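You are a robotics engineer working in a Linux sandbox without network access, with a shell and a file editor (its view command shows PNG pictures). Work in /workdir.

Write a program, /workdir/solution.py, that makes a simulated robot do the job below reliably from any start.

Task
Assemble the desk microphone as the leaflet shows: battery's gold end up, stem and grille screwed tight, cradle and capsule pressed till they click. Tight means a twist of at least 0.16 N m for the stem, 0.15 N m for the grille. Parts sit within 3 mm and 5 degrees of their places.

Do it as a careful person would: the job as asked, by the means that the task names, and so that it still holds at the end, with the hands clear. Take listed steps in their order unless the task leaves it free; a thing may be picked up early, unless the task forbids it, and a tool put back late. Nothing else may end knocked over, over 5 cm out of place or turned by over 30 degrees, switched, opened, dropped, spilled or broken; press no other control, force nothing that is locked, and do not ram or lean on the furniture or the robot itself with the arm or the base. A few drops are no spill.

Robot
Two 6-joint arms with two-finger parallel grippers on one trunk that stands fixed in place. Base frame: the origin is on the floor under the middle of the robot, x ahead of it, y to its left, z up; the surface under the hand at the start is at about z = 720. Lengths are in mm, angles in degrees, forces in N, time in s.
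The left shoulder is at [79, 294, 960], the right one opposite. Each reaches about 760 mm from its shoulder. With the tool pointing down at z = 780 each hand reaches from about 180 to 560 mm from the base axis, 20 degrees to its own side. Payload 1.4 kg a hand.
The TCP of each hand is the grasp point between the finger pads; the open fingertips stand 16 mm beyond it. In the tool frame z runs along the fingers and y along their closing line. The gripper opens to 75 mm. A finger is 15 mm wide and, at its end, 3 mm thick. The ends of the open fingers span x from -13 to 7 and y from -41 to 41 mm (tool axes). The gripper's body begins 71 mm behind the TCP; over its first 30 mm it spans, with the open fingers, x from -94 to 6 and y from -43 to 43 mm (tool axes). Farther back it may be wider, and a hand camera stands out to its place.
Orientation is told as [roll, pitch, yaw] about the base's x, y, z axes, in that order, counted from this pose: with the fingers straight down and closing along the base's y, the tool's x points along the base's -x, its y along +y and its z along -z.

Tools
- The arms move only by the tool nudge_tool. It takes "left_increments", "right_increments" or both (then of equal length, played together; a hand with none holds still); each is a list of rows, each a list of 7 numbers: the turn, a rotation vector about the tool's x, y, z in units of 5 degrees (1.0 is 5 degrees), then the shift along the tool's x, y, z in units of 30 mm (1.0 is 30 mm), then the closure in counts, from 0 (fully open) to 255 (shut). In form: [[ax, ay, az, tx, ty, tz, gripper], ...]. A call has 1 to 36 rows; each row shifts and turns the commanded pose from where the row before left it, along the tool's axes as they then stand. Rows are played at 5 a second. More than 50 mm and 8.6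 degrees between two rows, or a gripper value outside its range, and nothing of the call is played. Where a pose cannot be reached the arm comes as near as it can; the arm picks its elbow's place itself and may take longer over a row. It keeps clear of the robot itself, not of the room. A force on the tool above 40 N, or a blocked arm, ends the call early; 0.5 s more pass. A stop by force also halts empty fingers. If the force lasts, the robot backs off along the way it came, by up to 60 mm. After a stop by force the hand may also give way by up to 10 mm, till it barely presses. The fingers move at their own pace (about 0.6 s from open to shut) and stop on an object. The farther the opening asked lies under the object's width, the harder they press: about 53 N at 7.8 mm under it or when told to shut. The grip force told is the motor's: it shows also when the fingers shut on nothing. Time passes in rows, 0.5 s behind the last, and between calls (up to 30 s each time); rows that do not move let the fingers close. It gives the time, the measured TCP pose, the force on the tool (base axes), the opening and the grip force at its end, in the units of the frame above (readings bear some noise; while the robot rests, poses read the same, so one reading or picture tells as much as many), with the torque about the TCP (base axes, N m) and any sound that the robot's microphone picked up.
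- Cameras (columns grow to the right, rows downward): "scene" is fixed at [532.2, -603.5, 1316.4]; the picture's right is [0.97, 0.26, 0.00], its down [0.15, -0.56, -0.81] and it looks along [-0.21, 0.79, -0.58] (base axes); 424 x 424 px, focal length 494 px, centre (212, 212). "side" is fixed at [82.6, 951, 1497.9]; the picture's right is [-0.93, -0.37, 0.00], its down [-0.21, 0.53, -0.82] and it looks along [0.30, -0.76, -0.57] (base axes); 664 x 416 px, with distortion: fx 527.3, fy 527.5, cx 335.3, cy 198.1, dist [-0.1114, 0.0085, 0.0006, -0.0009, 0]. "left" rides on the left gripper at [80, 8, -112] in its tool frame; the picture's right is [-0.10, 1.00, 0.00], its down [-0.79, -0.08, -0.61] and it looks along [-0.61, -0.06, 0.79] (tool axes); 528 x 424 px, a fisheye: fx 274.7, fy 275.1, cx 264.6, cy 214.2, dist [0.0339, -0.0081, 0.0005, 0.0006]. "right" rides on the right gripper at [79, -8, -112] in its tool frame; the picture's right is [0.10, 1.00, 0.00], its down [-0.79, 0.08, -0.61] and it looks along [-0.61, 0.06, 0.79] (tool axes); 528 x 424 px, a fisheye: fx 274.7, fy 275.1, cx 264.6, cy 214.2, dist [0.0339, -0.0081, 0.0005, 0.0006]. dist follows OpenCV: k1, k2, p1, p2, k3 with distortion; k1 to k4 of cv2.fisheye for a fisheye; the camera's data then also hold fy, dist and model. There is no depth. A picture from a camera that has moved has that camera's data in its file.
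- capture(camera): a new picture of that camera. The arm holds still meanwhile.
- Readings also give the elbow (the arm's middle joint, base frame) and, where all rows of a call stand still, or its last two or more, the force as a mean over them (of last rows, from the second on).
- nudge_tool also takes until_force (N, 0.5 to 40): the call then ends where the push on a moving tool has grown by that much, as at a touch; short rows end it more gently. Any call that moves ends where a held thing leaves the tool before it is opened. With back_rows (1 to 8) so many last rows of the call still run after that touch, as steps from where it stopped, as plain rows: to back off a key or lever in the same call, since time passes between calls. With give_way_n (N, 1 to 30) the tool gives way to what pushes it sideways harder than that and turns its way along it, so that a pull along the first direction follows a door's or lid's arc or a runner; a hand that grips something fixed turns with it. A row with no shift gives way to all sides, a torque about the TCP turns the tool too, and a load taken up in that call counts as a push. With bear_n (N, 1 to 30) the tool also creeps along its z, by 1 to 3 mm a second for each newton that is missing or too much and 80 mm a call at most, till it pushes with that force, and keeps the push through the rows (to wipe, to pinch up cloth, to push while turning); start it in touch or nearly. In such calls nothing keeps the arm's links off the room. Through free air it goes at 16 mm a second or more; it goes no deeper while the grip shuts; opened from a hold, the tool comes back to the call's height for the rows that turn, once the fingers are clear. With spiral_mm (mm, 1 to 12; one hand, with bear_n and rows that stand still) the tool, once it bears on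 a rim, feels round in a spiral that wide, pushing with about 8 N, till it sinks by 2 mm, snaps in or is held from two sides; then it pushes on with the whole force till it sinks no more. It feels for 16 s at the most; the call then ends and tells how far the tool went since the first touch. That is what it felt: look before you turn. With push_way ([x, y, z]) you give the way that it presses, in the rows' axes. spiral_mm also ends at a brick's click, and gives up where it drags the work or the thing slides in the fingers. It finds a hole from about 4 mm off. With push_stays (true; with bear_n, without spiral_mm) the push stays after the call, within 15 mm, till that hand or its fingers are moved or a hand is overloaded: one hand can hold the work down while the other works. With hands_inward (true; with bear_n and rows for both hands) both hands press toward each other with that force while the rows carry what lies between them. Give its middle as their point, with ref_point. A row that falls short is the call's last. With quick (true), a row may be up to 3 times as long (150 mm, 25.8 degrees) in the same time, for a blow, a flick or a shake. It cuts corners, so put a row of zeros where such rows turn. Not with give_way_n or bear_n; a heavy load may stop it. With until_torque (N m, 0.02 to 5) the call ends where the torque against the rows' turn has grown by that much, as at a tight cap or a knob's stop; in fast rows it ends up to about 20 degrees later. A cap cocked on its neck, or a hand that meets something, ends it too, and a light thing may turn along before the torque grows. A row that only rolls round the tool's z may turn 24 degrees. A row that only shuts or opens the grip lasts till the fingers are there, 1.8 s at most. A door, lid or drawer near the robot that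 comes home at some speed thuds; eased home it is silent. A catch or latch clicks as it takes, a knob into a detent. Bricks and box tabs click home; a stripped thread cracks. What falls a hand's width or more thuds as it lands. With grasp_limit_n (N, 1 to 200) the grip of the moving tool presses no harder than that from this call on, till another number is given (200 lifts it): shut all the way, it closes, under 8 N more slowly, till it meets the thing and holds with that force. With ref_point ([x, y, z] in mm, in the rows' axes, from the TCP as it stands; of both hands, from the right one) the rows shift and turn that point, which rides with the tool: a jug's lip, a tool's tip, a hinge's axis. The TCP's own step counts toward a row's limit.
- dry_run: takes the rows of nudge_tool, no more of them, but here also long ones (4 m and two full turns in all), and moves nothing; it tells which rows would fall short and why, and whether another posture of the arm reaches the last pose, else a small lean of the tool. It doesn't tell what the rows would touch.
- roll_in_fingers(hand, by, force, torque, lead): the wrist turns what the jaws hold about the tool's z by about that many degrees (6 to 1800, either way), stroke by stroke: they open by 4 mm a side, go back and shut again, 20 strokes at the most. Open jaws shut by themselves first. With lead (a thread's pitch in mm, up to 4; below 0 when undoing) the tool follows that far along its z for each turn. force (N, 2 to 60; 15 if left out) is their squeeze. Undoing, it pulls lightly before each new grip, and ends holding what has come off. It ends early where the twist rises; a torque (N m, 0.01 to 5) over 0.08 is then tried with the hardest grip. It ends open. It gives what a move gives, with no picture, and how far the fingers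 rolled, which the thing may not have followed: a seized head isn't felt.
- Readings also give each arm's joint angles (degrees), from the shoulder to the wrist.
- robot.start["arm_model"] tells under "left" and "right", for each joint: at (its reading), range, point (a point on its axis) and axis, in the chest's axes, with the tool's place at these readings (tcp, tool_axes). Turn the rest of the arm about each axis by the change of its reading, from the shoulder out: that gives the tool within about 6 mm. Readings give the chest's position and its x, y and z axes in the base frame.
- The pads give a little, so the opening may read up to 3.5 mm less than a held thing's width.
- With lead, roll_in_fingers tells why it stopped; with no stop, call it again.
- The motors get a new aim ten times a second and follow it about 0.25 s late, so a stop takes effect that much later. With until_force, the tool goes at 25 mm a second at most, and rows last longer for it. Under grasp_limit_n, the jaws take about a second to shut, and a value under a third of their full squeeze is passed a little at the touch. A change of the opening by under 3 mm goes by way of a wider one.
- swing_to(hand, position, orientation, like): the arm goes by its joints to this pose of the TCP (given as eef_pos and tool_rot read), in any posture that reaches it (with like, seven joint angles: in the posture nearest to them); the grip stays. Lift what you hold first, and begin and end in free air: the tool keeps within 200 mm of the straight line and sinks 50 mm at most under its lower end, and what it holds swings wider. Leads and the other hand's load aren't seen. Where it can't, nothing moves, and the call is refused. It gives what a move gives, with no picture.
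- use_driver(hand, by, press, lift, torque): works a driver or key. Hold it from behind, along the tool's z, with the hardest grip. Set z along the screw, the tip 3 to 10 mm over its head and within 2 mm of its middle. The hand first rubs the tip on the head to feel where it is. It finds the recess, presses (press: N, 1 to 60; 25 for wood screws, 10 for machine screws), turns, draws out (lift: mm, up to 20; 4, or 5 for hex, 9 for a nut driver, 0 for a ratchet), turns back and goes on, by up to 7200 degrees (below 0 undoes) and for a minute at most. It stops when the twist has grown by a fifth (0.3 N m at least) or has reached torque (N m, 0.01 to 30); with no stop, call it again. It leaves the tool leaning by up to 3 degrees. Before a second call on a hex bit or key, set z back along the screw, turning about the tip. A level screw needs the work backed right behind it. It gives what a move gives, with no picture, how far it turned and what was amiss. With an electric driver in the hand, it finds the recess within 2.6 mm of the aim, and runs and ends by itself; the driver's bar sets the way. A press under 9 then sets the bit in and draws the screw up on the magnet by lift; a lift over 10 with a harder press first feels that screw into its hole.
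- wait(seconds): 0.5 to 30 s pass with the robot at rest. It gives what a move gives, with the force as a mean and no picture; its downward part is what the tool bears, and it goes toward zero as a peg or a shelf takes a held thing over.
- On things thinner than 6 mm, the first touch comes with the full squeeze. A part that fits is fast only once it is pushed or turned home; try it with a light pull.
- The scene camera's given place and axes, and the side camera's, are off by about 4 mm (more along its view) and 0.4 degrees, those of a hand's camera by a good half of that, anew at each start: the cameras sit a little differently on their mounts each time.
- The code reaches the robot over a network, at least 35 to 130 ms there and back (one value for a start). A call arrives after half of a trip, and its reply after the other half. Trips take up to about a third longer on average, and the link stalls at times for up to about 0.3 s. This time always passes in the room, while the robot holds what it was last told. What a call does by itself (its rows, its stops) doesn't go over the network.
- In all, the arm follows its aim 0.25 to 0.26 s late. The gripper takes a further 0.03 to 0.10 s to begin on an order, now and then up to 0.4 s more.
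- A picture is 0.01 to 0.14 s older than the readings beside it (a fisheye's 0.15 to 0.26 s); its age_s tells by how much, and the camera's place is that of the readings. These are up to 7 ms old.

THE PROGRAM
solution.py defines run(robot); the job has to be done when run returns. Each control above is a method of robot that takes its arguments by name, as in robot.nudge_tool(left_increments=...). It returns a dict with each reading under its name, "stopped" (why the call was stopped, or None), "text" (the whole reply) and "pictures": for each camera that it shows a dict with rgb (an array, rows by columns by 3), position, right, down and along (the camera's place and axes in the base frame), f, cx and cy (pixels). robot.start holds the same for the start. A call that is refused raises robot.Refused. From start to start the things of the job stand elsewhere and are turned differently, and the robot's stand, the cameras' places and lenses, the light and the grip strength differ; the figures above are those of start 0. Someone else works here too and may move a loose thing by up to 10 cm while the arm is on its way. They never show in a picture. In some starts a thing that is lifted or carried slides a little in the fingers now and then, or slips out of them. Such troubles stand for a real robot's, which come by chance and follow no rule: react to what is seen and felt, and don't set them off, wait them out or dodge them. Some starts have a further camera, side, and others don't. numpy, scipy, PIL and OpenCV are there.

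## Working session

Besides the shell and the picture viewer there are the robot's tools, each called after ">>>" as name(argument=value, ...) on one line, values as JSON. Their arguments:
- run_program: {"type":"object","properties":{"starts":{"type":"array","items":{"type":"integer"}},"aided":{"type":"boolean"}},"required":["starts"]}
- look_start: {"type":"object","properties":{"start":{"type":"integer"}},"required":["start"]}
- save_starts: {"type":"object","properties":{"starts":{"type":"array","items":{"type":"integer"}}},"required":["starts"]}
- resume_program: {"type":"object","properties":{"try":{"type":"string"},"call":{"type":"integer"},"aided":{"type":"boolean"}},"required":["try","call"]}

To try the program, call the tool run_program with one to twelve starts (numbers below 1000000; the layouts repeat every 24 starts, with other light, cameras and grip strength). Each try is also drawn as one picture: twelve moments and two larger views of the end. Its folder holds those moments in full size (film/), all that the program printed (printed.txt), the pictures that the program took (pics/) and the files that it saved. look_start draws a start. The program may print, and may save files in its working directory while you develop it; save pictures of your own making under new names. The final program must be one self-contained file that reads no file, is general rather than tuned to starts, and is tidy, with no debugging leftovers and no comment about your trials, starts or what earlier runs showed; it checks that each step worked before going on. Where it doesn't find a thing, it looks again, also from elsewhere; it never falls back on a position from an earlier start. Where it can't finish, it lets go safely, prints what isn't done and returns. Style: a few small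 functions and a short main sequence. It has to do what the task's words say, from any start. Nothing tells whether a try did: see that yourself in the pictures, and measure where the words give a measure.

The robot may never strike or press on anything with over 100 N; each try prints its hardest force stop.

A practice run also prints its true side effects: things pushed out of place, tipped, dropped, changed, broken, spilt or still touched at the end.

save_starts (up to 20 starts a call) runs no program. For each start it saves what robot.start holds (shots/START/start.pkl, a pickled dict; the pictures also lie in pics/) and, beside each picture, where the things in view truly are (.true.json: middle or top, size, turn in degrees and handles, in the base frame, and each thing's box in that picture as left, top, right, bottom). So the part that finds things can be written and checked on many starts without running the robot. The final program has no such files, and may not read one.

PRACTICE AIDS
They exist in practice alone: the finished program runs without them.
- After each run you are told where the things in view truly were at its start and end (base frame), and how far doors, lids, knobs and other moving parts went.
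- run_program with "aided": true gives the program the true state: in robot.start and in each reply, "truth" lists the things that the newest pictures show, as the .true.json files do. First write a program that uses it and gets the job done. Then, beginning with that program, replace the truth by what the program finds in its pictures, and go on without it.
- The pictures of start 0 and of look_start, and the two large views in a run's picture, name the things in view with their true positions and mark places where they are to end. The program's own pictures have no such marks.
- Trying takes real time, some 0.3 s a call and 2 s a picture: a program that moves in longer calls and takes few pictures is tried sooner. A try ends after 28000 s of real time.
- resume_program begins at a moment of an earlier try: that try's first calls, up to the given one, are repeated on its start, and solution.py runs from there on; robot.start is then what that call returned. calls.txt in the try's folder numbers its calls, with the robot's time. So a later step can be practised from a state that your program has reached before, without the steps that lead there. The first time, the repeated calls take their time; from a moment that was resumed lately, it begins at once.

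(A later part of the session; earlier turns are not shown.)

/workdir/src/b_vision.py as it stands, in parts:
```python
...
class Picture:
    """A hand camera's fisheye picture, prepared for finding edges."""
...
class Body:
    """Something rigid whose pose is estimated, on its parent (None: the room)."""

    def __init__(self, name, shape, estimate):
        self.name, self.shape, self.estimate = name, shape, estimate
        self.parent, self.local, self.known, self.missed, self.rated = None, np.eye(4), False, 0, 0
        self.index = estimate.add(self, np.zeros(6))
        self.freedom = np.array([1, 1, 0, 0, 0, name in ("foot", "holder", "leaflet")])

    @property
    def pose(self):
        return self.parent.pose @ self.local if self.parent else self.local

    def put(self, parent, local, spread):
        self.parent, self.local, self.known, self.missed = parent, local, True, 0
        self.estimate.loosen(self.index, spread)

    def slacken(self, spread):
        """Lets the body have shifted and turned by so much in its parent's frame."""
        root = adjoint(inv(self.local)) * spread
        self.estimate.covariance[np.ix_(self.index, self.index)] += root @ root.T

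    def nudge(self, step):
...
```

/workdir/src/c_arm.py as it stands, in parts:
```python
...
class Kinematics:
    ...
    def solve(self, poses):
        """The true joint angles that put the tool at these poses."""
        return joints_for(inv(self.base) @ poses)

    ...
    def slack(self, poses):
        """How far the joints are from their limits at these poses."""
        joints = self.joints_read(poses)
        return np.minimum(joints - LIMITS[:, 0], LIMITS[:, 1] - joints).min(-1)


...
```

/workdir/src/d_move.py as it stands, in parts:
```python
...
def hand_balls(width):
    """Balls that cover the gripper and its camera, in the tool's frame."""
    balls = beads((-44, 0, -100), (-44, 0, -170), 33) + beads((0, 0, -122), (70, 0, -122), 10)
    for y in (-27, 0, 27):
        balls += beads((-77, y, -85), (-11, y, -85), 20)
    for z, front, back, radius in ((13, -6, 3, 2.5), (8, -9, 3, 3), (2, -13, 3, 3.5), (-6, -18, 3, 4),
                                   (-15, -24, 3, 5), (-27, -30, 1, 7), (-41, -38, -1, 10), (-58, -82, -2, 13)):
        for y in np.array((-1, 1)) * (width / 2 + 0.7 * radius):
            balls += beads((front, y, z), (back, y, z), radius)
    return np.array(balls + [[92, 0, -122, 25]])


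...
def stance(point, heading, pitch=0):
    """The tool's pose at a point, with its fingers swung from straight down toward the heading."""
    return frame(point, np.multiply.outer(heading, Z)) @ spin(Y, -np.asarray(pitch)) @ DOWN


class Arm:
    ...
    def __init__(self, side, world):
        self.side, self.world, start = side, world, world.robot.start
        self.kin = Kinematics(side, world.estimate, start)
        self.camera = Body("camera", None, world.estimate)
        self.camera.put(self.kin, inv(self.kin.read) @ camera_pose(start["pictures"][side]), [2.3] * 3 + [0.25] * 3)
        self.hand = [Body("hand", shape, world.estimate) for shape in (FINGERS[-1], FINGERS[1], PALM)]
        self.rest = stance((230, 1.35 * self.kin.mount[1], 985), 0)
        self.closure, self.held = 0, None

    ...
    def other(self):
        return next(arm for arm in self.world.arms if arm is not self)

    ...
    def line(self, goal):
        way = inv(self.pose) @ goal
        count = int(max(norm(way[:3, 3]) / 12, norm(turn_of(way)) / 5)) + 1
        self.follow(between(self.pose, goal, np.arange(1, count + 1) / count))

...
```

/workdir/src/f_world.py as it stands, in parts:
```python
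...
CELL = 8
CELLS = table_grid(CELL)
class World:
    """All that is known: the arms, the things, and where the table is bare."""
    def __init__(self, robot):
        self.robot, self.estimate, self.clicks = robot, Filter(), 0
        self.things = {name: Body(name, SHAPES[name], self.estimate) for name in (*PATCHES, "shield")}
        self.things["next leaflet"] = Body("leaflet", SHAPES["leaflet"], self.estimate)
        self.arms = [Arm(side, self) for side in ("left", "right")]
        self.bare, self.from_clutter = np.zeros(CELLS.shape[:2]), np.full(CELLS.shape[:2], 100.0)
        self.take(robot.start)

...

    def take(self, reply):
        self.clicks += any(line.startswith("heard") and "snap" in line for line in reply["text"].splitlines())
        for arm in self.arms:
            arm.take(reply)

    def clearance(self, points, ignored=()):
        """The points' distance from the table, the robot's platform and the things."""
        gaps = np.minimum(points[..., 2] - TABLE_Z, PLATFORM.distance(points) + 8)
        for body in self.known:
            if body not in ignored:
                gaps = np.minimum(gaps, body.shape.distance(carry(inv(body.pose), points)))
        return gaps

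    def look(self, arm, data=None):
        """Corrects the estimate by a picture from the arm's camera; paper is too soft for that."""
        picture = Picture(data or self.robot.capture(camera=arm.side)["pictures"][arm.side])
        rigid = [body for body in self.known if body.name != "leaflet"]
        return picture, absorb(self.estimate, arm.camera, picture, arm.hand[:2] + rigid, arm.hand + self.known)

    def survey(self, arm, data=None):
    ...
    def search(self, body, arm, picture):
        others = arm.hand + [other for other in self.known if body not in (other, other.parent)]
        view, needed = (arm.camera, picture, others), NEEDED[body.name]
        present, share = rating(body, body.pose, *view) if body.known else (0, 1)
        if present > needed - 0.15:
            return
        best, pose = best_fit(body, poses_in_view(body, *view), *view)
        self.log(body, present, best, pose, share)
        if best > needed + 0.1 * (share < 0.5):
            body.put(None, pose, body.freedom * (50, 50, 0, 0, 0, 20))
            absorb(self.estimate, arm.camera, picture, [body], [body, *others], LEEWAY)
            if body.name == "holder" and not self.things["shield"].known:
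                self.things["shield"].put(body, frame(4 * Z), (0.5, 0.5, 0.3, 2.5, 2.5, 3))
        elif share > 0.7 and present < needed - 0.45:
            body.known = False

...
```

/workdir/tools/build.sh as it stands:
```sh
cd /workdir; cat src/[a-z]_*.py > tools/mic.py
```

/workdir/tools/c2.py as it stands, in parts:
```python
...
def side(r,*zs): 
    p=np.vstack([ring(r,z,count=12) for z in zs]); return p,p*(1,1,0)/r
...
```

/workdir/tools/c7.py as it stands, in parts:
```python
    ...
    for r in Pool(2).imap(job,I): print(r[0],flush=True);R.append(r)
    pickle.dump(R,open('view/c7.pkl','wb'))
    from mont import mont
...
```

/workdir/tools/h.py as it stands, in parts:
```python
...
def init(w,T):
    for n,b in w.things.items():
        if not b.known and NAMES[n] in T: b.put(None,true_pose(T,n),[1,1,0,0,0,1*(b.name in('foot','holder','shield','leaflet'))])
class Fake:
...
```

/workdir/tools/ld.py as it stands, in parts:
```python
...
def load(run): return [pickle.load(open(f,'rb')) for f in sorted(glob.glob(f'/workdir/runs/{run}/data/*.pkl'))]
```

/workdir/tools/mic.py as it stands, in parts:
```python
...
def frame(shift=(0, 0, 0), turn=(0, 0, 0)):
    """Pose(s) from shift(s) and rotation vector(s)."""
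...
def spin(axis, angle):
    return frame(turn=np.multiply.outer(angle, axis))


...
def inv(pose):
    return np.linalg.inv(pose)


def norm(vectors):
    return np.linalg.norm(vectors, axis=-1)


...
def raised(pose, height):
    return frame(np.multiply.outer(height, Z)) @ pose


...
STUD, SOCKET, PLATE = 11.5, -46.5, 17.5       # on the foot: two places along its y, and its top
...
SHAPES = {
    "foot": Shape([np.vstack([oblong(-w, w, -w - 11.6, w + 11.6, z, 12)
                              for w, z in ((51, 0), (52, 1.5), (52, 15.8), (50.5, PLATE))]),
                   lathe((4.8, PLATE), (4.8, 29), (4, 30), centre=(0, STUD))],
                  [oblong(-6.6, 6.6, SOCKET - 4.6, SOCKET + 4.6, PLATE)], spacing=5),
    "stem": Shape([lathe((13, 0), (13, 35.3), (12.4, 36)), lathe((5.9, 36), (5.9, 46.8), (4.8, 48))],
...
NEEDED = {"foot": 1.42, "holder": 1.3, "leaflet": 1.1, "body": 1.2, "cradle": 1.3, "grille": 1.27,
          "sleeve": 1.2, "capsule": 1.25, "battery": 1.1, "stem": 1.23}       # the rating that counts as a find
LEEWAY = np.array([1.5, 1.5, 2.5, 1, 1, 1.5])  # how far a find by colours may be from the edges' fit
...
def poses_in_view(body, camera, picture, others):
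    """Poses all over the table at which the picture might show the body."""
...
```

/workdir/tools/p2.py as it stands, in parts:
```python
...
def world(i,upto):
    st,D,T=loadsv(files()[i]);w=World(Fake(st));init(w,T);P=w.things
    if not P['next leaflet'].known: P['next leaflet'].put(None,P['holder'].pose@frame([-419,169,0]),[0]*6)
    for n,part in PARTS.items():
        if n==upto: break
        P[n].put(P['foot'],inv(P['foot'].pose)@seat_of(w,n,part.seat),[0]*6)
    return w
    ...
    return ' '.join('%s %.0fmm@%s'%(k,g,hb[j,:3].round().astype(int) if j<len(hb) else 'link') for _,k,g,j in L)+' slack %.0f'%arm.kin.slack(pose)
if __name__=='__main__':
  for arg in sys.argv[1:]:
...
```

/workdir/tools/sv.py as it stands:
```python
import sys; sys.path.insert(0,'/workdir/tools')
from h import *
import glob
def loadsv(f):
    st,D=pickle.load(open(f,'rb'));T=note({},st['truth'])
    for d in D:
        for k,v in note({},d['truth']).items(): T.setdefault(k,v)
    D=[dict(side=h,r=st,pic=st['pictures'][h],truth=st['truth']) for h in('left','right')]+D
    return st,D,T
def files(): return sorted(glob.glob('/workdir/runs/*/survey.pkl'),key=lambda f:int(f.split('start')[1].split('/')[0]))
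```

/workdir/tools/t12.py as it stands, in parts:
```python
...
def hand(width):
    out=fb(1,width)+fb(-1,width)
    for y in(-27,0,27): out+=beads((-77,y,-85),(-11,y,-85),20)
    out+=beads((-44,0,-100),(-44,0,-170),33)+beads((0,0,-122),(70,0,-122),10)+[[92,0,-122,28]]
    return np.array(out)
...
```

View /workdir/view/a.png

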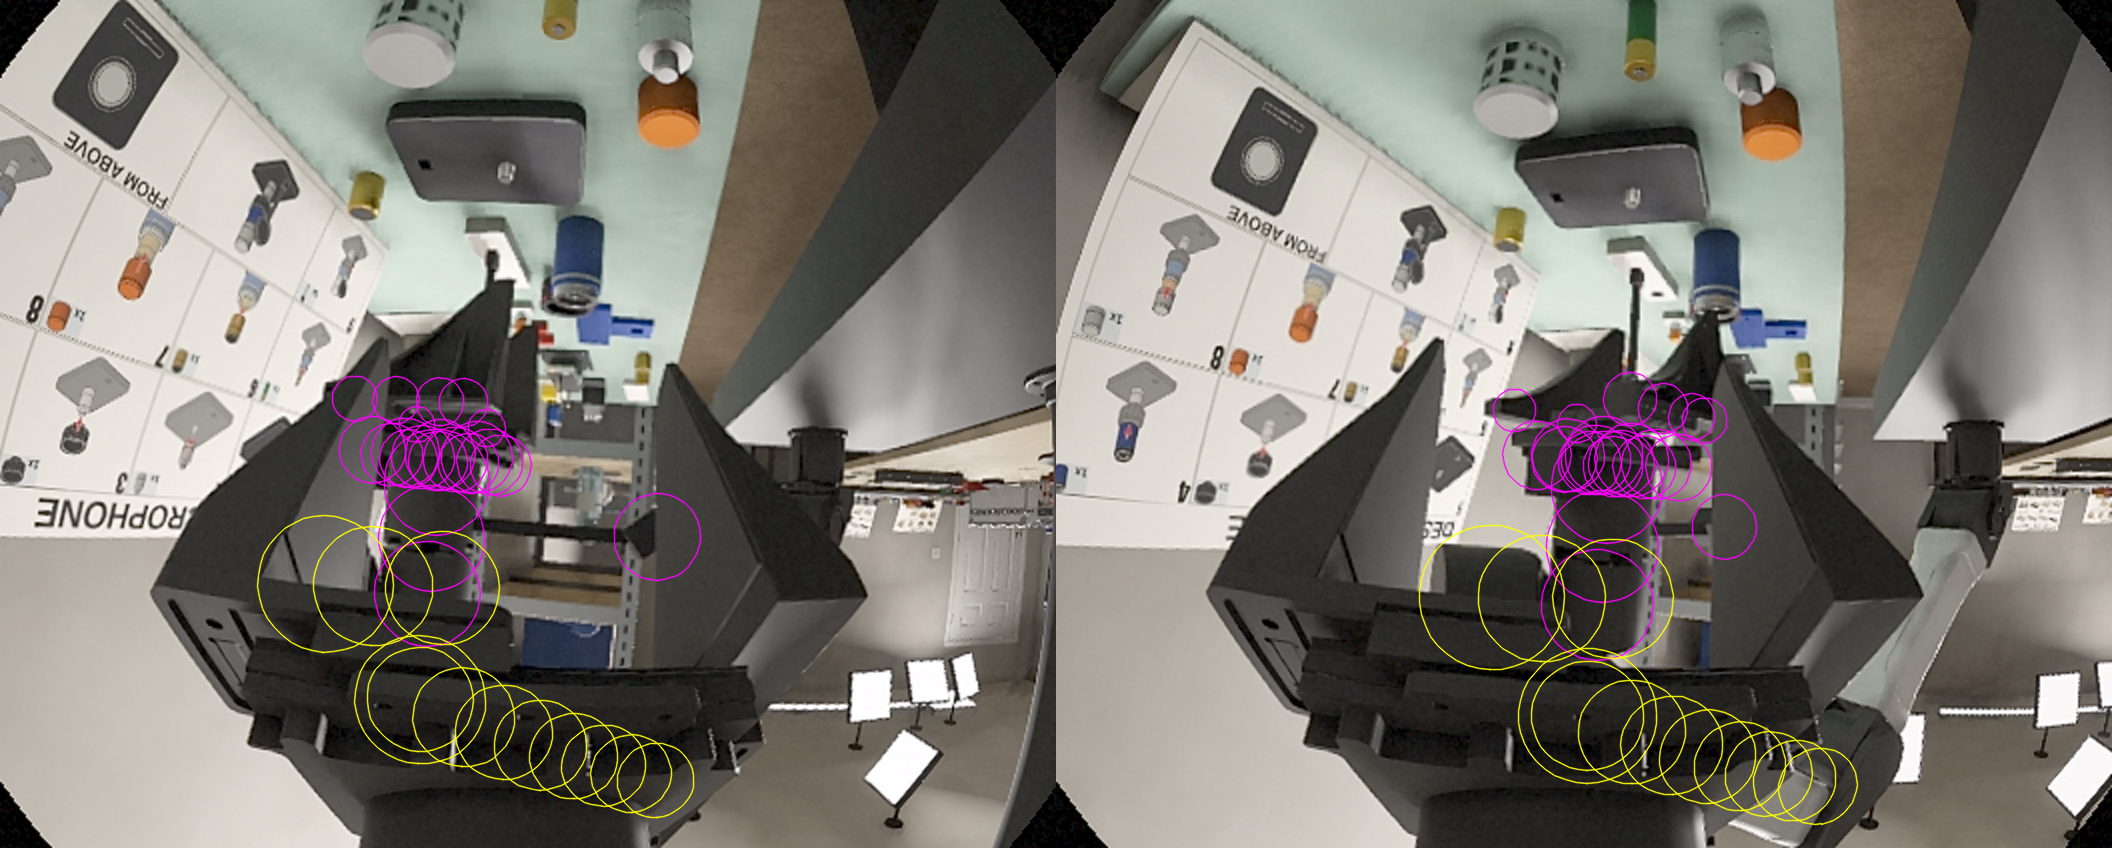

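```bash
cd /workdir; rm -rf src_old3; cp -r src src_old3; python - <<'EOF'
import re
def sub(f,a,b):
    s=open(f).read(); assert s.count(a)==1,(f,a,s.count(a)); open(f,'w').write(s.replace(a,b))
sub('src/c_arm.py',"[[92, 0, -122, 25]])","[[88, y, -122, 17] for y in (-9, 9)])")
sub('src/b_vision.py','''    def put(self, parent''','''    @property
    def root(self):
        """The body that it rides on in the end, or itself."""
        return self.parent.root if isinstance(self.parent, Body) else self

    def put(self, parent''')
sub('src/b_vision.py',"self.parent, self.local, self.known, self.missed, self.rated = None, np.eye(4), False, 0, 0","self.parent, self.local, self.known, self.rated = None, np.eye(4), False, 0")
sub('src/b_vision.py',"self.parent, self.local, self.known, self.missed = parent, local, True, 0","self.parent, self.local, self.known = parent, local, True")
sub('src/f_world.py','''    def take(self, reply):
        self.clicks += any(line.startswith("heard") and "snap" in line for line in reply["text"].splitlines())
        for arm''','''    def listen(self, reply):
        self.clicks += any(line.startswith("heard") and "snap" in line for line in reply["text"].splitlines())
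        return reply

    def take(self, reply):
        self.listen(reply)
        for arm''')
sub('src/f_world.py','''        picture = Picture(data or self.robot.capture(camera=arm.side)["pictures"][arm.side])
''','''        picture = Picture(data or self.listen(self.robot.capture(camera=arm.side))["pictures"][arm.side])
''')
sub('src/f_world.py',"arm.hand[:2] + rigid, arm.hand + self.known)","arm.hand[:2] + rigid,\n                               arm.hand + arm.other.hand + self.known)")
sub('src/f_world.py','''        others = arm.hand + [other for other in self.known if body not in (other, other.parent)]
        view, needed = (arm.camera, picture, others), NEEDED[body.name]
''','''        others = arm.hand + arm.other.hand + [other for other in self.known if other.root is not body]
        riders = [other for other in self.known if other.parent and other.root.name == body.name == "foot"]
        view, needed = (arm.camera, picture, others + riders), NEEDED[body.name]
''')
sub('src/f_world.py',"poses_in_view(body, *view), *view)","poses_in_view(body, arm.camera, picture, others), *view)")
sub('src/f_world.py',"[body], [body, *others], LEEWAY)","[body], [body, *others, *riders], LEEWAY)")
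sub('src/d_move.py',"self.closure, self.held = 0, None","self.closure, self.held, self.grip, self.retreat = 0, None, None, None")
EOF
cat > src/g_plan.py <<'EOF'


# ------------------------------------------------------------------------------- planning

# A part's width between the pads, the height at which it is held and the squeeze (N); what it goes
# onto; and the heights of its underside as it meets that, as it is let go, and at the end.
Part = namedtuple("Part", "width grip squeeze mate entry rest seat")
PARTS = {
    "stem": Part(26, 21, 45, "foot", 30, 24.4, 18),
    "cradle": Part(53.4, 25, 200, "stem", 66, 54, 54),
    "body": Part(41.8, 42, 200, "cradle", 95, 71, 71),
    "battery": Part(13.8, 39, 45, "body", 142, 114, 105),
    "capsule": Part(25.8, 19, 200, "body", 156, 136, 136),
    "sleeve": Part(34.8, 17, 15, "capsule", 174, 142, 142),
    "grille": Part(44, 28, 45, "body", 174, 136.5, 133),
    "shield": Part(7.6, 150, 200, "foot", 17.5, 4, 4),
}
HOVER, LIFT = 45, 25                          # how far from a grip the open hand waits, and a load
SPARE = 12                                    # how much wider than a part the fingers open
PITCHES = (-42, -35, -25, -12, 0, 12, 22, 32, 40, 46, 51, 57)
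Grip = namedtuple("Grip", "local width cost")  # the tool's pose in a part's frame
Strokes = namedtuple("Strokes", "merit arm pitch first last")


def grip_at(height, pitch, heading=0, lead=8):
    """A grip on a part's axis, which crosses the fingers so far beyond the TCP."""
    return stance(height * Z, heading, pitch) @ frame(-lead * Z)


def grips_of(name):
    """The ways to hold a part, the best first, and the turns about its axis that make no difference."""
    part, turns = PARTS[name], np.arange(0, 360, 5)
    grips = [Grip(grip_at(part.grip + rise, pitch, 0, lead), part.width, abs(pitch - 5) / 150 + rise / 30)
             for pitch in PITCHES for rise, lead in ((0, 8), (6, 8), (10, 12))[:2 + (pitch > 45)]
             if part.grip + rise <= SHAPES[name].height - 3]
    if name == "shield":
        turns = (0, 180)
        grips += [Grip(frame(146 * Z) @ spin(Y, roll) @ grip_at(0, pitch, 90, 4), 60, 0.1 + np.hypot(pitch, roll) / 150)
                  for pitch in PITCHES for roll in (-30, -15, 0, 15, 30)]
    return sorted(grips, key=lambda grip: grip.cost), spin(Z, turns)


def seat_of(world, name, height):
    """A part's pose at a height over its place, upright on the axis of what it goes onto."""
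    foot, mate = world.things["foot"], world.things[PARTS[name].mate]
    if mate is foot:
        return foot.pose @ frame((0, SOCKET if name == "shield" else STUD, height))
    top = (inv(foot.pose) @ mate.pose @ frame(mate.shape.height * Z))[:2, 3]
    return foot.pose @ frame((*top, height))


def ways_out(arm, body, tools, width, beside=None):
    """For each pose of a grip, the room on the open fingers' best straight way out, and that way."""
    back, across = -tools[:, :3, 2], tools[:, :3, 1]
    up = Z - across * across[:, 2:]
    ways = np.array([back, back + up, up])
    ways /= norm(ways)[..., None]
    poses = frame(np.multiply.outer((HOVER / 2, HOVER), ways)) @ tools
    room = arm.room(poses, width + SPARE, [body], beside or (arm.other.rest, 75)).min(0)
    best = (room.clip(None, 0.6) - [[0], [0.01], [0.02]]).argmax(0), np.arange(len(tools))
    return room[best], ways[best]


def best_pose(arm, body, poses, grip, lift):
    """Which of the body's poses leaves the arm most room to come, grip and lift, and that room."""
    tools = poses @ grip.local
    room = arm.room(raised(tools, np.array([[0], [lift]])), grip.width + SPARE, [body], (arm.other.rest, 75)).min(0)
    good = room > max(0, 0.5 * room.max())
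    if good.any():
        room[good] = np.minimum(room[good], ways_out(arm, body, tools[good], grip.width)[0])
        room[~good] = room[~good].clip(None, 0)
    merits = room + (0.1 * (np.roll(room, 2) + np.roll(room, -2)) if len(room) > 2 else 0)
    merits = merits + 0.0005 * arm.kin.slack(tools).clip(0, 60) - 0.0005 * abs(arm.kin.solve(tools)[:, 5])
    return merits.argmax(), room[merits.argmax()]


def plan_grip(world, body, seats=(), lift=0):
    """The arm and the grip with most room both at the body and at one of the seats."""
    (grips, turns), best = grips_of(body.name), (0, None, None)
    for grip, arm in itertools.product(grips, world.arms):
        if best[0] < 1 - grip.cost:
            turn, room = best_pose(arm, body, body.pose @ turns, grip, LIFT)
            if room > 0 and len(seats):
                room = min(room, best_pose(arm, body, (seats[:, None] @ turns).reshape(-1, 4, 4), grip, lift)[1])
            merit = np.interp(room, (0, 0.6, 1), (0, 0.9, 1)) * (1 - grip.cost)
            if merit > best[0]:
                best = merit, arm, grip._replace(local=turns[turn] @ grip.local)
    return best


def plan_strokes(body, arms, height, longest, beside=None):
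    """The arm, and its pitch and headings, for the best strokes round the body."""
    options, headings = [Strokes(0, None, 0, 0, 0)], np.arange(200, -201, -5)
    for arm, pitch in itertools.product(arms, (0, 10, 20, 30, 40, 50)):
        tools = frame(body.pose[:3, 3]) @ grip_at(height, pitch, headings)
        room = arm.room(tools, PARTS[body.name].width + SPARE, [body], beside or (arm.other.rest, 75))
        for first in np.flatnonzero(room > 0.15):
            least = np.minimum.accumulate(room[first:first + longest // 5 + 1])
            merits = (least.clip(0, 0.6) + least / 50) * np.sqrt(np.arange(len(least))) * (least > 0.15) * (1 - pitch / 80)
            options.append(Strokes(merits.max(), arm, pitch, headings[first], headings[first + merits.argmax()]))
    return max(options, key=lambda strokes: strokes.merit)


def plan_steadying(world, body, grille):
    """An arm and a low grip on the body that leave the other arm room for strokes round the grille."""
    best, axis = (0, None, None, None), frame(body.pose[:3, 3])
    for arm, heading in itertools.product(world.arms, range(-100, 101, 10)):
        grip = Grip(grip_at(33, 72, heading, 11), PARTS["body"].width, 0)
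        room = best_pose(arm, body, axis[None], grip, 0)[1]
        if room > 0.1:
            strokes = plan_strokes(grille, [arm.other], 33, 45, (axis @ grip.local, grip.width))
            if min(room, 0.6) * strokes.merit > best[0]:
                best = min(room, 0.6) * strokes.merit, arm, grip._replace(local=inv(body.pose) @ axis @ grip.local), strokes
    return best
EOF
cat > tools/p1.py <<'EOF'
import sys; sys.path.insert(0,'/workdir/tools')
from sv import *
from multiprocessing import Pool
C=pickle.load(open('view/c7.pkl','rb'))
def desc(w,b,arm,grip):
    if arm is None: return 'NONE'
    p=b.pose@grip.local; z=p[:3,2]; return '%s%.0f'%(arm.side[0].upper(),np.degrees(np.arccos(-z[2].clip(-1,1)))*np.sign(-p[2,0]))+('w' if grip.width==60 else '')
def job(i):
    st,D,T=loadsv(files()[i]);w=World(Fake(st));init(w,T);P=w.things
    if not P['next leaflet'].known: P['next leaflet'].put(None,P['holder'].pose@frame([-419,169,0]),[0]*6)
    w.bare=C[i][1].copy();w.bare[w.clearance(CELLS+25*Z)<14]=0;w.from_clutter=CELL*distance_transform_edt(cv2.blur(w.bare,(2,2))>-.5)
    s='%2d'%i;t0=time.time()
    for n,part in PARTS.items():
        b=P[n];room,arm,grip=plan_grip(w,b,seat_of(w,n,part.rest)[None],part.entry-part.rest+LIFT)
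        s+='|%s %.2f %s'%(n[:3],room,desc(w,b,arm,grip))
        b.put(P[part.mate],inv(P[part.mate].pose)@seat_of(w,n,part.seat),[0]*6)
        if n in('stem','grille'):
            r=plan_strokes(b,w.arms,part.grip+2,170);s+=' S[%s%d %d %.1f]'%(r[1].side[0] if r[1] else '-',r[2],r[3]-r[4],r[0])
        if n=='grille':
            h=plan_steadying(w,P['body'],b)
            if h[0]: r=h[3];z=(P['body'].pose@h[2].local)[:3,2];s+=' H[%s h%d %.1f; p%d %d..%d]'%(h[1].side[0],np.degrees(np.arctan2(z[1],z[0])).round(),h[0],r[2],r[3],r[4])
            else: s+=' H[NONE]'
    return s+' %.0fs'%(time.time()-t0)
if __name__=='__main__':
    for r in Pool(2).imap(job,list(map(int,sys.argv[1:])) or range(24)): print(r,flush=True)
EOF
sh tools/build.sh; OMP_NUM_THREADS=1 OPENBLAS_NUM_THREADS=1 python tools/p1.py
```

```text
 0|ste 0.93 R0 S[l0 170 3.6]|cra 0.97 L0|bod 0.90 L12|bat 0.27 L-42|cap 0.95 L0|sle 0.91 R12|gri 0.85 R-12 S[l0 170 3.6] H[l h-80 0.5; p40 120..80]|shi 0.75 L22w 9s
 1|ste 0.91 L12 S[l20 80 1.9]|cra 0.89 L22|bod 0.89 L22|bat 0.69 L22|cap 0.78 L32|sle 0.00 NONE|gri 0.71 R46 S[l20 90 2.0] H[r h100 0.4; p30 -70..-90]|shi 0.89 L22 4s
 2|ste 0.30 L46 S[r20 150 2.5]|cra 0.89 L22|bod 0.89 R22|bat 0.54 L46|cap 0.84 L22|sle 0.77 R40|gri 0.82 R32 S[l30 125 1.9] H[r h100 0.4; p40 -60..-90]|shi 0.75 L22w 7s
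 3|ste 0.74 L32 S[l0 170 3.6]|cra 0.97 L0|bod 0.90 L0|bat 0.87 L0|cap 0.92 L0|sle 0.67 L-12|gri 0.97 L0 S[l0 170 3.6] H[r h100 0.5; p40 -60..-100]|shi 0.91 L12 6s
 4|ste 0.92 R0 S[l0 170 3.6]|cra 0.97 L0|bod 0.97 R0|bat 0.87 R0|cap 0.95 R0|sle 0.92 R0|gri 0.89 R0 S[r0 170 3.6] H[l h10 0.5; p0 30..-10]|shi 0.95 L12 5s
 5|ste 0.97 L0 S[r10 170 3.1]|cra 0.88 L0|bod 0.97 R0|bat 0.87 L0|cap 0.82 L-12|sle 0.95 L12|gri 0.81 L-12 S[l10 170 3.2] H[r h70 0.4; p30 -100..-120]|shi 0.89 R22 5s
 6|ste 0.96 L0 S[l20 145 2.5]|cra 0.96 L0|bod 0.82 L32|bat 0.58 L32|cap 0.86 L22|sle 0.34 L-35|gri 0.89 L22 S[l20 150 2.5] H[r h90 0.4; p30 -80..-100]|shi 0.68 L-35 5s
 7|ste 0.97 L0 S[l0 170 3.6]|cra 0.97 L0|bod 0.97 R0|bat 0.87 R0|cap 0.83 R-12|sle 0.95 R0|gri 0.91 R0 S[r0 170 3.6] H[l h10 0.5; p0 30..-10]|shi 0.82 R32 5s
 8|ste 0.80 L-12 S[l0 90 2.6]|cra 0.96 L0|bod 0.89 L22|bat 0.74 L12|cap 0.30 R51|sle 0.74 R40|gri 0.77 L40 S[l10 140 2.8] H[r h100 0.4; p30 -70..-90]|shi 0.95 L12 5s
 9|ste 0.79 L32 S[r20 150 2.5]|cra 0.93 R0|bod 0.90 R0|bat 0.34 L-42|cap 0.93 R12|sle 0.95 R12|gri 0.95 R12 S[r10 170 3.2] H[l h20 0.4; p0 45..0]|shi 0.81 L32 5s
10|ste 0.89 L-12 S[l20 125 2.3]|cra 0.89 L22|bod 0.82 L32|bat 0.63 L22|cap 0.84 L22|sle 0.82 L32|gri 0.77 R40 S[l30 125 1.9] H[r h90 0.3; p30 -80..-90]|shi 0.75 L22w 7s
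11|ste 0.97 L0 S[l10 170 3.2]|cra 0.67 R40|bod 0.95 R12|bat 0.69 L22|cap 0.79 R32|sle 0.89 R22|gri 0.89 R22 S[l20 155 2.6] H[r h100 0.5; p40 -60..-100]|shi 0.72 L26w 9s
12|ste 0.89 L0 S[l30 85 1.4]|cra 0.80 L22|bod 0.82 L22|bat 0.74 L12|cap 0.86 L12|sle 0.89 L12|gri 0.82 L22 S[l10 140 2.8] H[r h90 0.3; p40 -65..-85]|shi 0.69 L26w 6s
13|ste 0.97 L0 S[r0 170 3.6]|cra 0.48 L12|bod 0.97 R0|bat 0.58 L-25|cap 0.96 R0|sle 0.89 R0|gri 0.78 R32 S[r0 170 3.6] H[l h10 0.6; p0 30..-10]|shi 0.72 L26w 9s
14|ste 0.82 R-12 S[l0 170 3.2]|cra 0.97 L0|bod 0.95 R0|bat 0.87 L0|cap 0.96 R0|sle 0.89 R0|gri 0.84 L0 S[l0 170 3.6] H[l h-90 0.5; p40 110..70]|shi 0.95 L12 6s
15|ste 0.77 L32 S[l20 150 2.5]|cra 0.89 L-12|bod 0.82 R32|bat 0.69 L22|cap 0.86 L22|sle 0.82 L32|gri 0.89 L22 S[l20 125 2.3] H[r h90 0.4; p30 -80..-100]|shi 0.75 L22w 5s
16|ste 0.97 R0 S[r0 170 3.6]|cra 0.89 R22|bod 0.94 R0|bat 0.57 L40|cap 0.74 R40|sle 0.97 R0|gri 0.96 R0 S[r0 170 3.6] H[l h-100 0.5; p40 100..60]|shi 0.73 R46 7s
17|ste 0.63 L-12 S[l30 85 1.6]|cra 0.85 L-12|bod 0.87 L22|bat 0.63 L22|cap 0.74 L40|sle 0.82 L32|gri 0.82 L32 S[l30 125 1.9] H[r h90 0.3; p40 -65..-90]|shi 0.72 L26w 7s
18|ste 0.17 R51 S[r10 170 3.1]|cra 0.89 L-12|bod 0.97 R0|bat 0.87 R0|cap 0.93 R12|sle 0.87 R-12|gri 0.95 R12 S[r10 170 3.2] H[l h20 0.6; p0 40..0]|shi 0.95 L12 7s
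19|ste 0.89 R0 S[r10 80 2.2]|cra 0.91 R0|bod 0.87 R0|bat 0.60 L32|cap 0.86 R22|sle 0.88 R22|gri 0.83 R22 S[r10 155 2.6] H[l h-10 0.2; p0 -25..-40]|shi 0.89 R22 5s
20|ste 0.89 L0 S[l10 170 3.2]|cra 0.97 L0|bod 0.89 L22|bat 0.87 L0|cap 0.79 R32|sle 0.93 L12|gri 0.81 L32 S[l0 170 3.6] H[r h-10 0.5; p0 10..-30]|shi 0.75 L22w 4s
21|ste 0.97 R0 S[r10 170 3.2]|cra 0.95 L12|bod 0.77 R32|bat 0.87 R0|cap 0.90 R0|sle 0.93 R0|gri 0.89 R0 S[r0 170 3.6] H[l h10 0.5; p0 30..-10]|shi 0.89 L22 4s
22|ste 0.97 R0 S[r20 170 2.7]|cra 0.97 R0|bod 0.97 R0|bat 0.35 R12|cap 0.93 R12|sle 0.95 R12|gri 0.92 R12 S[r10 170 3.2] H[l h10 0.5; p0 35..-10]|shi 0.77 L32 4s
23|ste 0.97 L0 S[l0 135 3.2]|cra 0.97 L0|bod 0.95 R0|bat 0.87 R0|cap 0.82 L-12|sle 0.95 L12|gri 0.95 L12 S[l0 170 3.6] H[r h-10 0.7; p0 10..-30]|shi 0.92 L12 6sTraceback (most recent call last):
  File "<stdin>", line 4, in <module>
  File "<stdin>", line 3, in sub
AssertionError: ('src/c_arm.py', '[[92, 0, -122, 25]])', 0)
```

```bash
cd /workdir; cat > tools/ed.py <<'EOF'
import glob
def sub(a,b):
    fs=[f for f in sorted(glob.glob('/workdir/src/*.py')) if a in open(f).read()]
    assert len(fs)==1 and open(fs[0]).read().count(a)==1,(a,fs)
    s=open(fs[0]).read(); open(fs[0],'w').write(s.replace(a,b))
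EOF
python - <<'EOF'
import sys; sys.path.insert(0,'tools')
from ed import sub
sub("[[92, 0, -122, 25]])","[[88, y, -122, 17] for y in (-9, 9)])")
sub('''    def put(self, parent''','''    @property
    def root(self):
        """The body that it rides on in the end, or itself."""
        return self.parent.root if isinstance(self.parent, Body) else self

    def put(self, parent''')
sub("self.parent, self.local, self.known, self.missed, self.rated = None, np.eye(4), False, 0, 0","self.parent, self.local, self.known, self.rated = None, np.eye(4), False, 0")
sub("self.parent, self.local, self.known, self.missed = parent, local, True, 0","self.parent, self.local, self.known = parent, local, True")
sub('''    def take(self, reply):
        self.clicks += any(line.startswith("heard") and "snap" in line for line in reply["text"].splitlines())
        for arm''','''    def listen(self, reply):
        self.clicks += any(line.startswith("heard") and "snap" in line for line in reply["text"].splitlines())
        return reply

    def take(self, reply):
        self.listen(reply)
        for arm''')
sub('''        picture = Picture(data or self.robot.capture(camera=arm.side)["pictures"][arm.side])
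''','''        picture = Picture(data or self.listen(self.robot.capture(camera=arm.side))["pictures"][arm.side])
''')
sub("arm.hand[:2] + rigid, arm.hand + self.known)","arm.hand[:2] + rigid,\n                               arm.hand + arm.other.hand + self.known)")
sub('''        others = arm.hand + [other for other in self.known if body not in (other, other.parent)]
        view, needed = (arm.camera, picture, others), NEEDED[body.name]
''','''        others = arm.hand + arm.other.hand + [other for other in self.known if other.root is not body]
        riders = [other for other in self.known if other.parent and other.root.name == body.name == "foot"]
        view, needed = (arm.camera, picture, others + riders), NEEDED[body.name]
''')
sub("poses_in_view(body, *view), *view)","poses_in_view(body, arm.camera, picture, others), *view)")
sub("[body], [body, *others], LEEWAY)","[body], [body, *others, *riders], LEEWAY)")
sub("self.closure, self.held = 0, None","self.closure, self.held, self.grip, self.retreat = 0, None, None, None")
EOF
sh tools/build.sh; OMP_NUM_THREADS=1 OPENBLAS_NUM_THREADS=1 python tools/p1.py 0 1 2 8 18 19 | cut -c1-200;  OMP_NUM_THREADS=1 python tools/p3.py 1:sleeve 18:stem 0:battery | grep -v "x-\?5"
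```

```text
 0|ste 0.94 R0 S[l0 170 3.6]|cra 0.97 L0|bod 0.90 L12|bat 0.51 L57|cap 0.95 L0|sle 0.91 R12|gri 0.85 R-12 S[l0 170 3.6] H[r h-10 0.8; p0 10..-30]|shi 0.75 L22w 6s
 1|ste 0.91 L12 S[l20 80 1.9]|cra 0.89 L22|bod 0.89 L22|bat 0.69 L22|cap 0.79 L32|sle 0.06 R57|gri 0.73 R46 S[l30 130 2.0] H[r h100 0.4; p30 -70..-90]|shi 0.89 L22 4s
 2|ste 0.30 L46 S[r20 150 2.5]|cra 0.89 L22|bod 0.89 R22|bat 0.55 L57|cap 0.84 L22|sle 0.77 R40|gri 0.82 R32 S[l30 125 1.9] H[r h100 0.5; p40 -55..-95]|shi 0.75 L22w 5s
 8|ste 0.80 L-12 S[l0 90 2.6]|cra 0.97 L0|bod 0.89 L22|bat 0.74 L12|cap 0.33 R51|sle 0.74 R40|gri 0.77 L40 S[l10 140 2.8] H[r h90 0.5; p0 90..70]|shi 0.95 L12 5s
18|ste 0.26 L51 S[r10 170 3.1]|cra 0.89 L-12|bod 0.97 R0|bat 0.87 R0|cap 0.93 R12|sle 0.87 R-12|gri 0.95 R12 S[r10 170 3.2] H[l h10 0.7; p0 30..-10]|shi 0.95 L12 6s
19|ste 0.89 R0 S[r10 80 2.2]|cra 0.96 R0|bod 0.87 R0|bat 0.60 L32|cap 0.86 R22|sle 0.88 R22|gri 0.83 R22 S[r10 155 2.6] H[r h80 0.3; p40 -75..-100]|shi 0.89 R22 4s
1:sleeve at [730. -31.] leaflet frame [ 248.2 -123.7] {'grille': array([-99., -39.])}
   -0.37 right p60 +0 lead8 x0 h13 table -11mm@[  88   -9 -122] grille 1mm@[  35    0 -122] slack 8 | back 0.38 up 0.43
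   -0.17 right p60 +6 lead8 x0 h29 table -5mm@[  88   -9 -122] grille 2mm@[  47    0 -122] slack 11 | back 0.58 up 0.47
   -0.04 right p60 +10 lead8 x0 h13 table -1mm@[  88   -9 -122] grille 5mm@[  47    0 -122] slack 10 | back 0.71 up 0.57
   -0.11 right p60 +6 lead12 x0 h5 table -3mm@[  88   -9 -122] grille 16mm@[  47    0 -122] slack 0 | back 0.64 up 0.65
   0.16 right p57 +10 lead12 x0 h21 grille 7mm@[  58    0 -122] table 9mm@[  88   -9 -122] slack 3 | back 1.00 up 0.52
18:stem at [413.  81.] leaflet frame [-121. -206.] {'foot': array([  -5., -121.]), 'holder': array([37., 10.]), 'cradle': array([-44.,  72.]), 'battery': array([-40., -33.]), 'shield': array([37., 10.])}
   0.36 left p51 +0 lead8 x0 h-24 cradle 6mm@[ -1  26 -41] shield 9mm@[-82  28 -58] slack 35 | back 1.00 up 0.44
   0.36 right p51 +0 lead8 x0 h-24 cradle 6mm@[ -1  26 -41] shield 9mm@[-82  28 -58] slack 37 | back 1.00 up 0.44
   0.51 left p54 +6 lead8 x0 h-32 table 15mm@[  88   -9 -122] shield 10mm@[-82  28 -58] slack 33 | back 1.00 up 0.51
   0.51 right p54 +6 lead8 x0 h-32 table 15mm@[  88   -9 -122] shield 10mm@[-82  28 -58] slack 25 | back 0.83 up 0.51
   0.64 left p54 +10 lead8 x0 h-24 table 19mm@[  88   -9 -122] battery 9mm@[ -7 -23 -27] slack 33 | back 1.00 up 0.70
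   0.64 right p54 +10 lead8 x0 h-24 table 19mm@[  88   -9 -122] battery 9mm@[ -7 -23 -27] slack 34 | back 1.00 up 0.70
   0.59 left p51 +6 lead12 x0 h-24 shield 12mm@[-82  28 -58] battery 9mm@[ -7 -23 -27] slack 34 | back 1.00 up 0.59
   0.59 right p51 +6 lead12 x0 h-24 shield 12mm@[-82  28 -58] battery 9mm@[ -7 -23 -27] slack 37 | back 1.00 up 0.59
   0.72 left p54 +10 lead12 x0 h-28 table 22mm@[  88   -9 -122] shield 15mm@[-82  28 -58] slack 32 | back 1.00 up 0.76
   0.72 right p54 +10 lead12 x0 h-28 table 22mm@[  88   -9 -122] shield 15mm@[-82  28 -58] slack 31 | back 1.00 up 0.76
0:battery at [473. 147.] leaflet frame [-121. -181.] {'holder': array([27., -6.]), 'shield': array([27., -6.])}
   0.77 left p54 +0 lead8 x0 h-1 shield 15mm@[-82  22 -58] table 27mm@[  88   -9 -122] slack 41 | back 1.00 up 0.84
   0.77 right p54 +0 lead8 x0 h-1 shield 15mm@[-82  22 -58] table 27mm@[  88   -9 -122] slack 45 | back 1.00 up 0.84
   0.83 left p57 +6 lead8 x0 h-9 table 25mm@[  88   -9 -122] shield 17mm@[-82  22 -58] slack 37 | back 1.00 up 1.00
   0.83 right p57 +6 lead8 x0 h-5 table 25mm@[  88   -9 -122] shield 19mm@[-82  22 -58] slack 40 | back 1.00 up 1.00
   0.97 left p57 +10 lead8 x0 h3 table 29mm@[  88   -9 -122] shield 20mm@[-82 -22 -58] slack 40 | back 1.00 up 1.00
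   0.97 right p57 +10 lead8 x0 h-5 table 29mm@[  88   -9 -122] shield 19mm@[-82  22 -58] slack 40 | back 1.00 up 1.00
   0.93 left p54 +6 lead12 x0 h-1 shield 18mm@[-82  22 -58] table 36mm@[  88   -9 -122] slack 40 | back 1.00 up 1.00
   0.93 right p54 +6 lead12 x0 h-1 shield 18mm@[-82  22 -58] table 36mm@[  88   -9 -122] slack 45 | back 1.00 up 1.00
   1.00 left p57 +10 lead12 x0 h-9 table 31mm@[  88   -9 -122] shield 21mm@[-82  22 -58] slack 36 | back 1.00 up 1.00
   1.00 right p57 +10 lead12 x0 h-9 table 31mm@[  88   -9 -122] shield 21mm@[-82  22 -58] slack 35 | back 1.00 up 1.00
```

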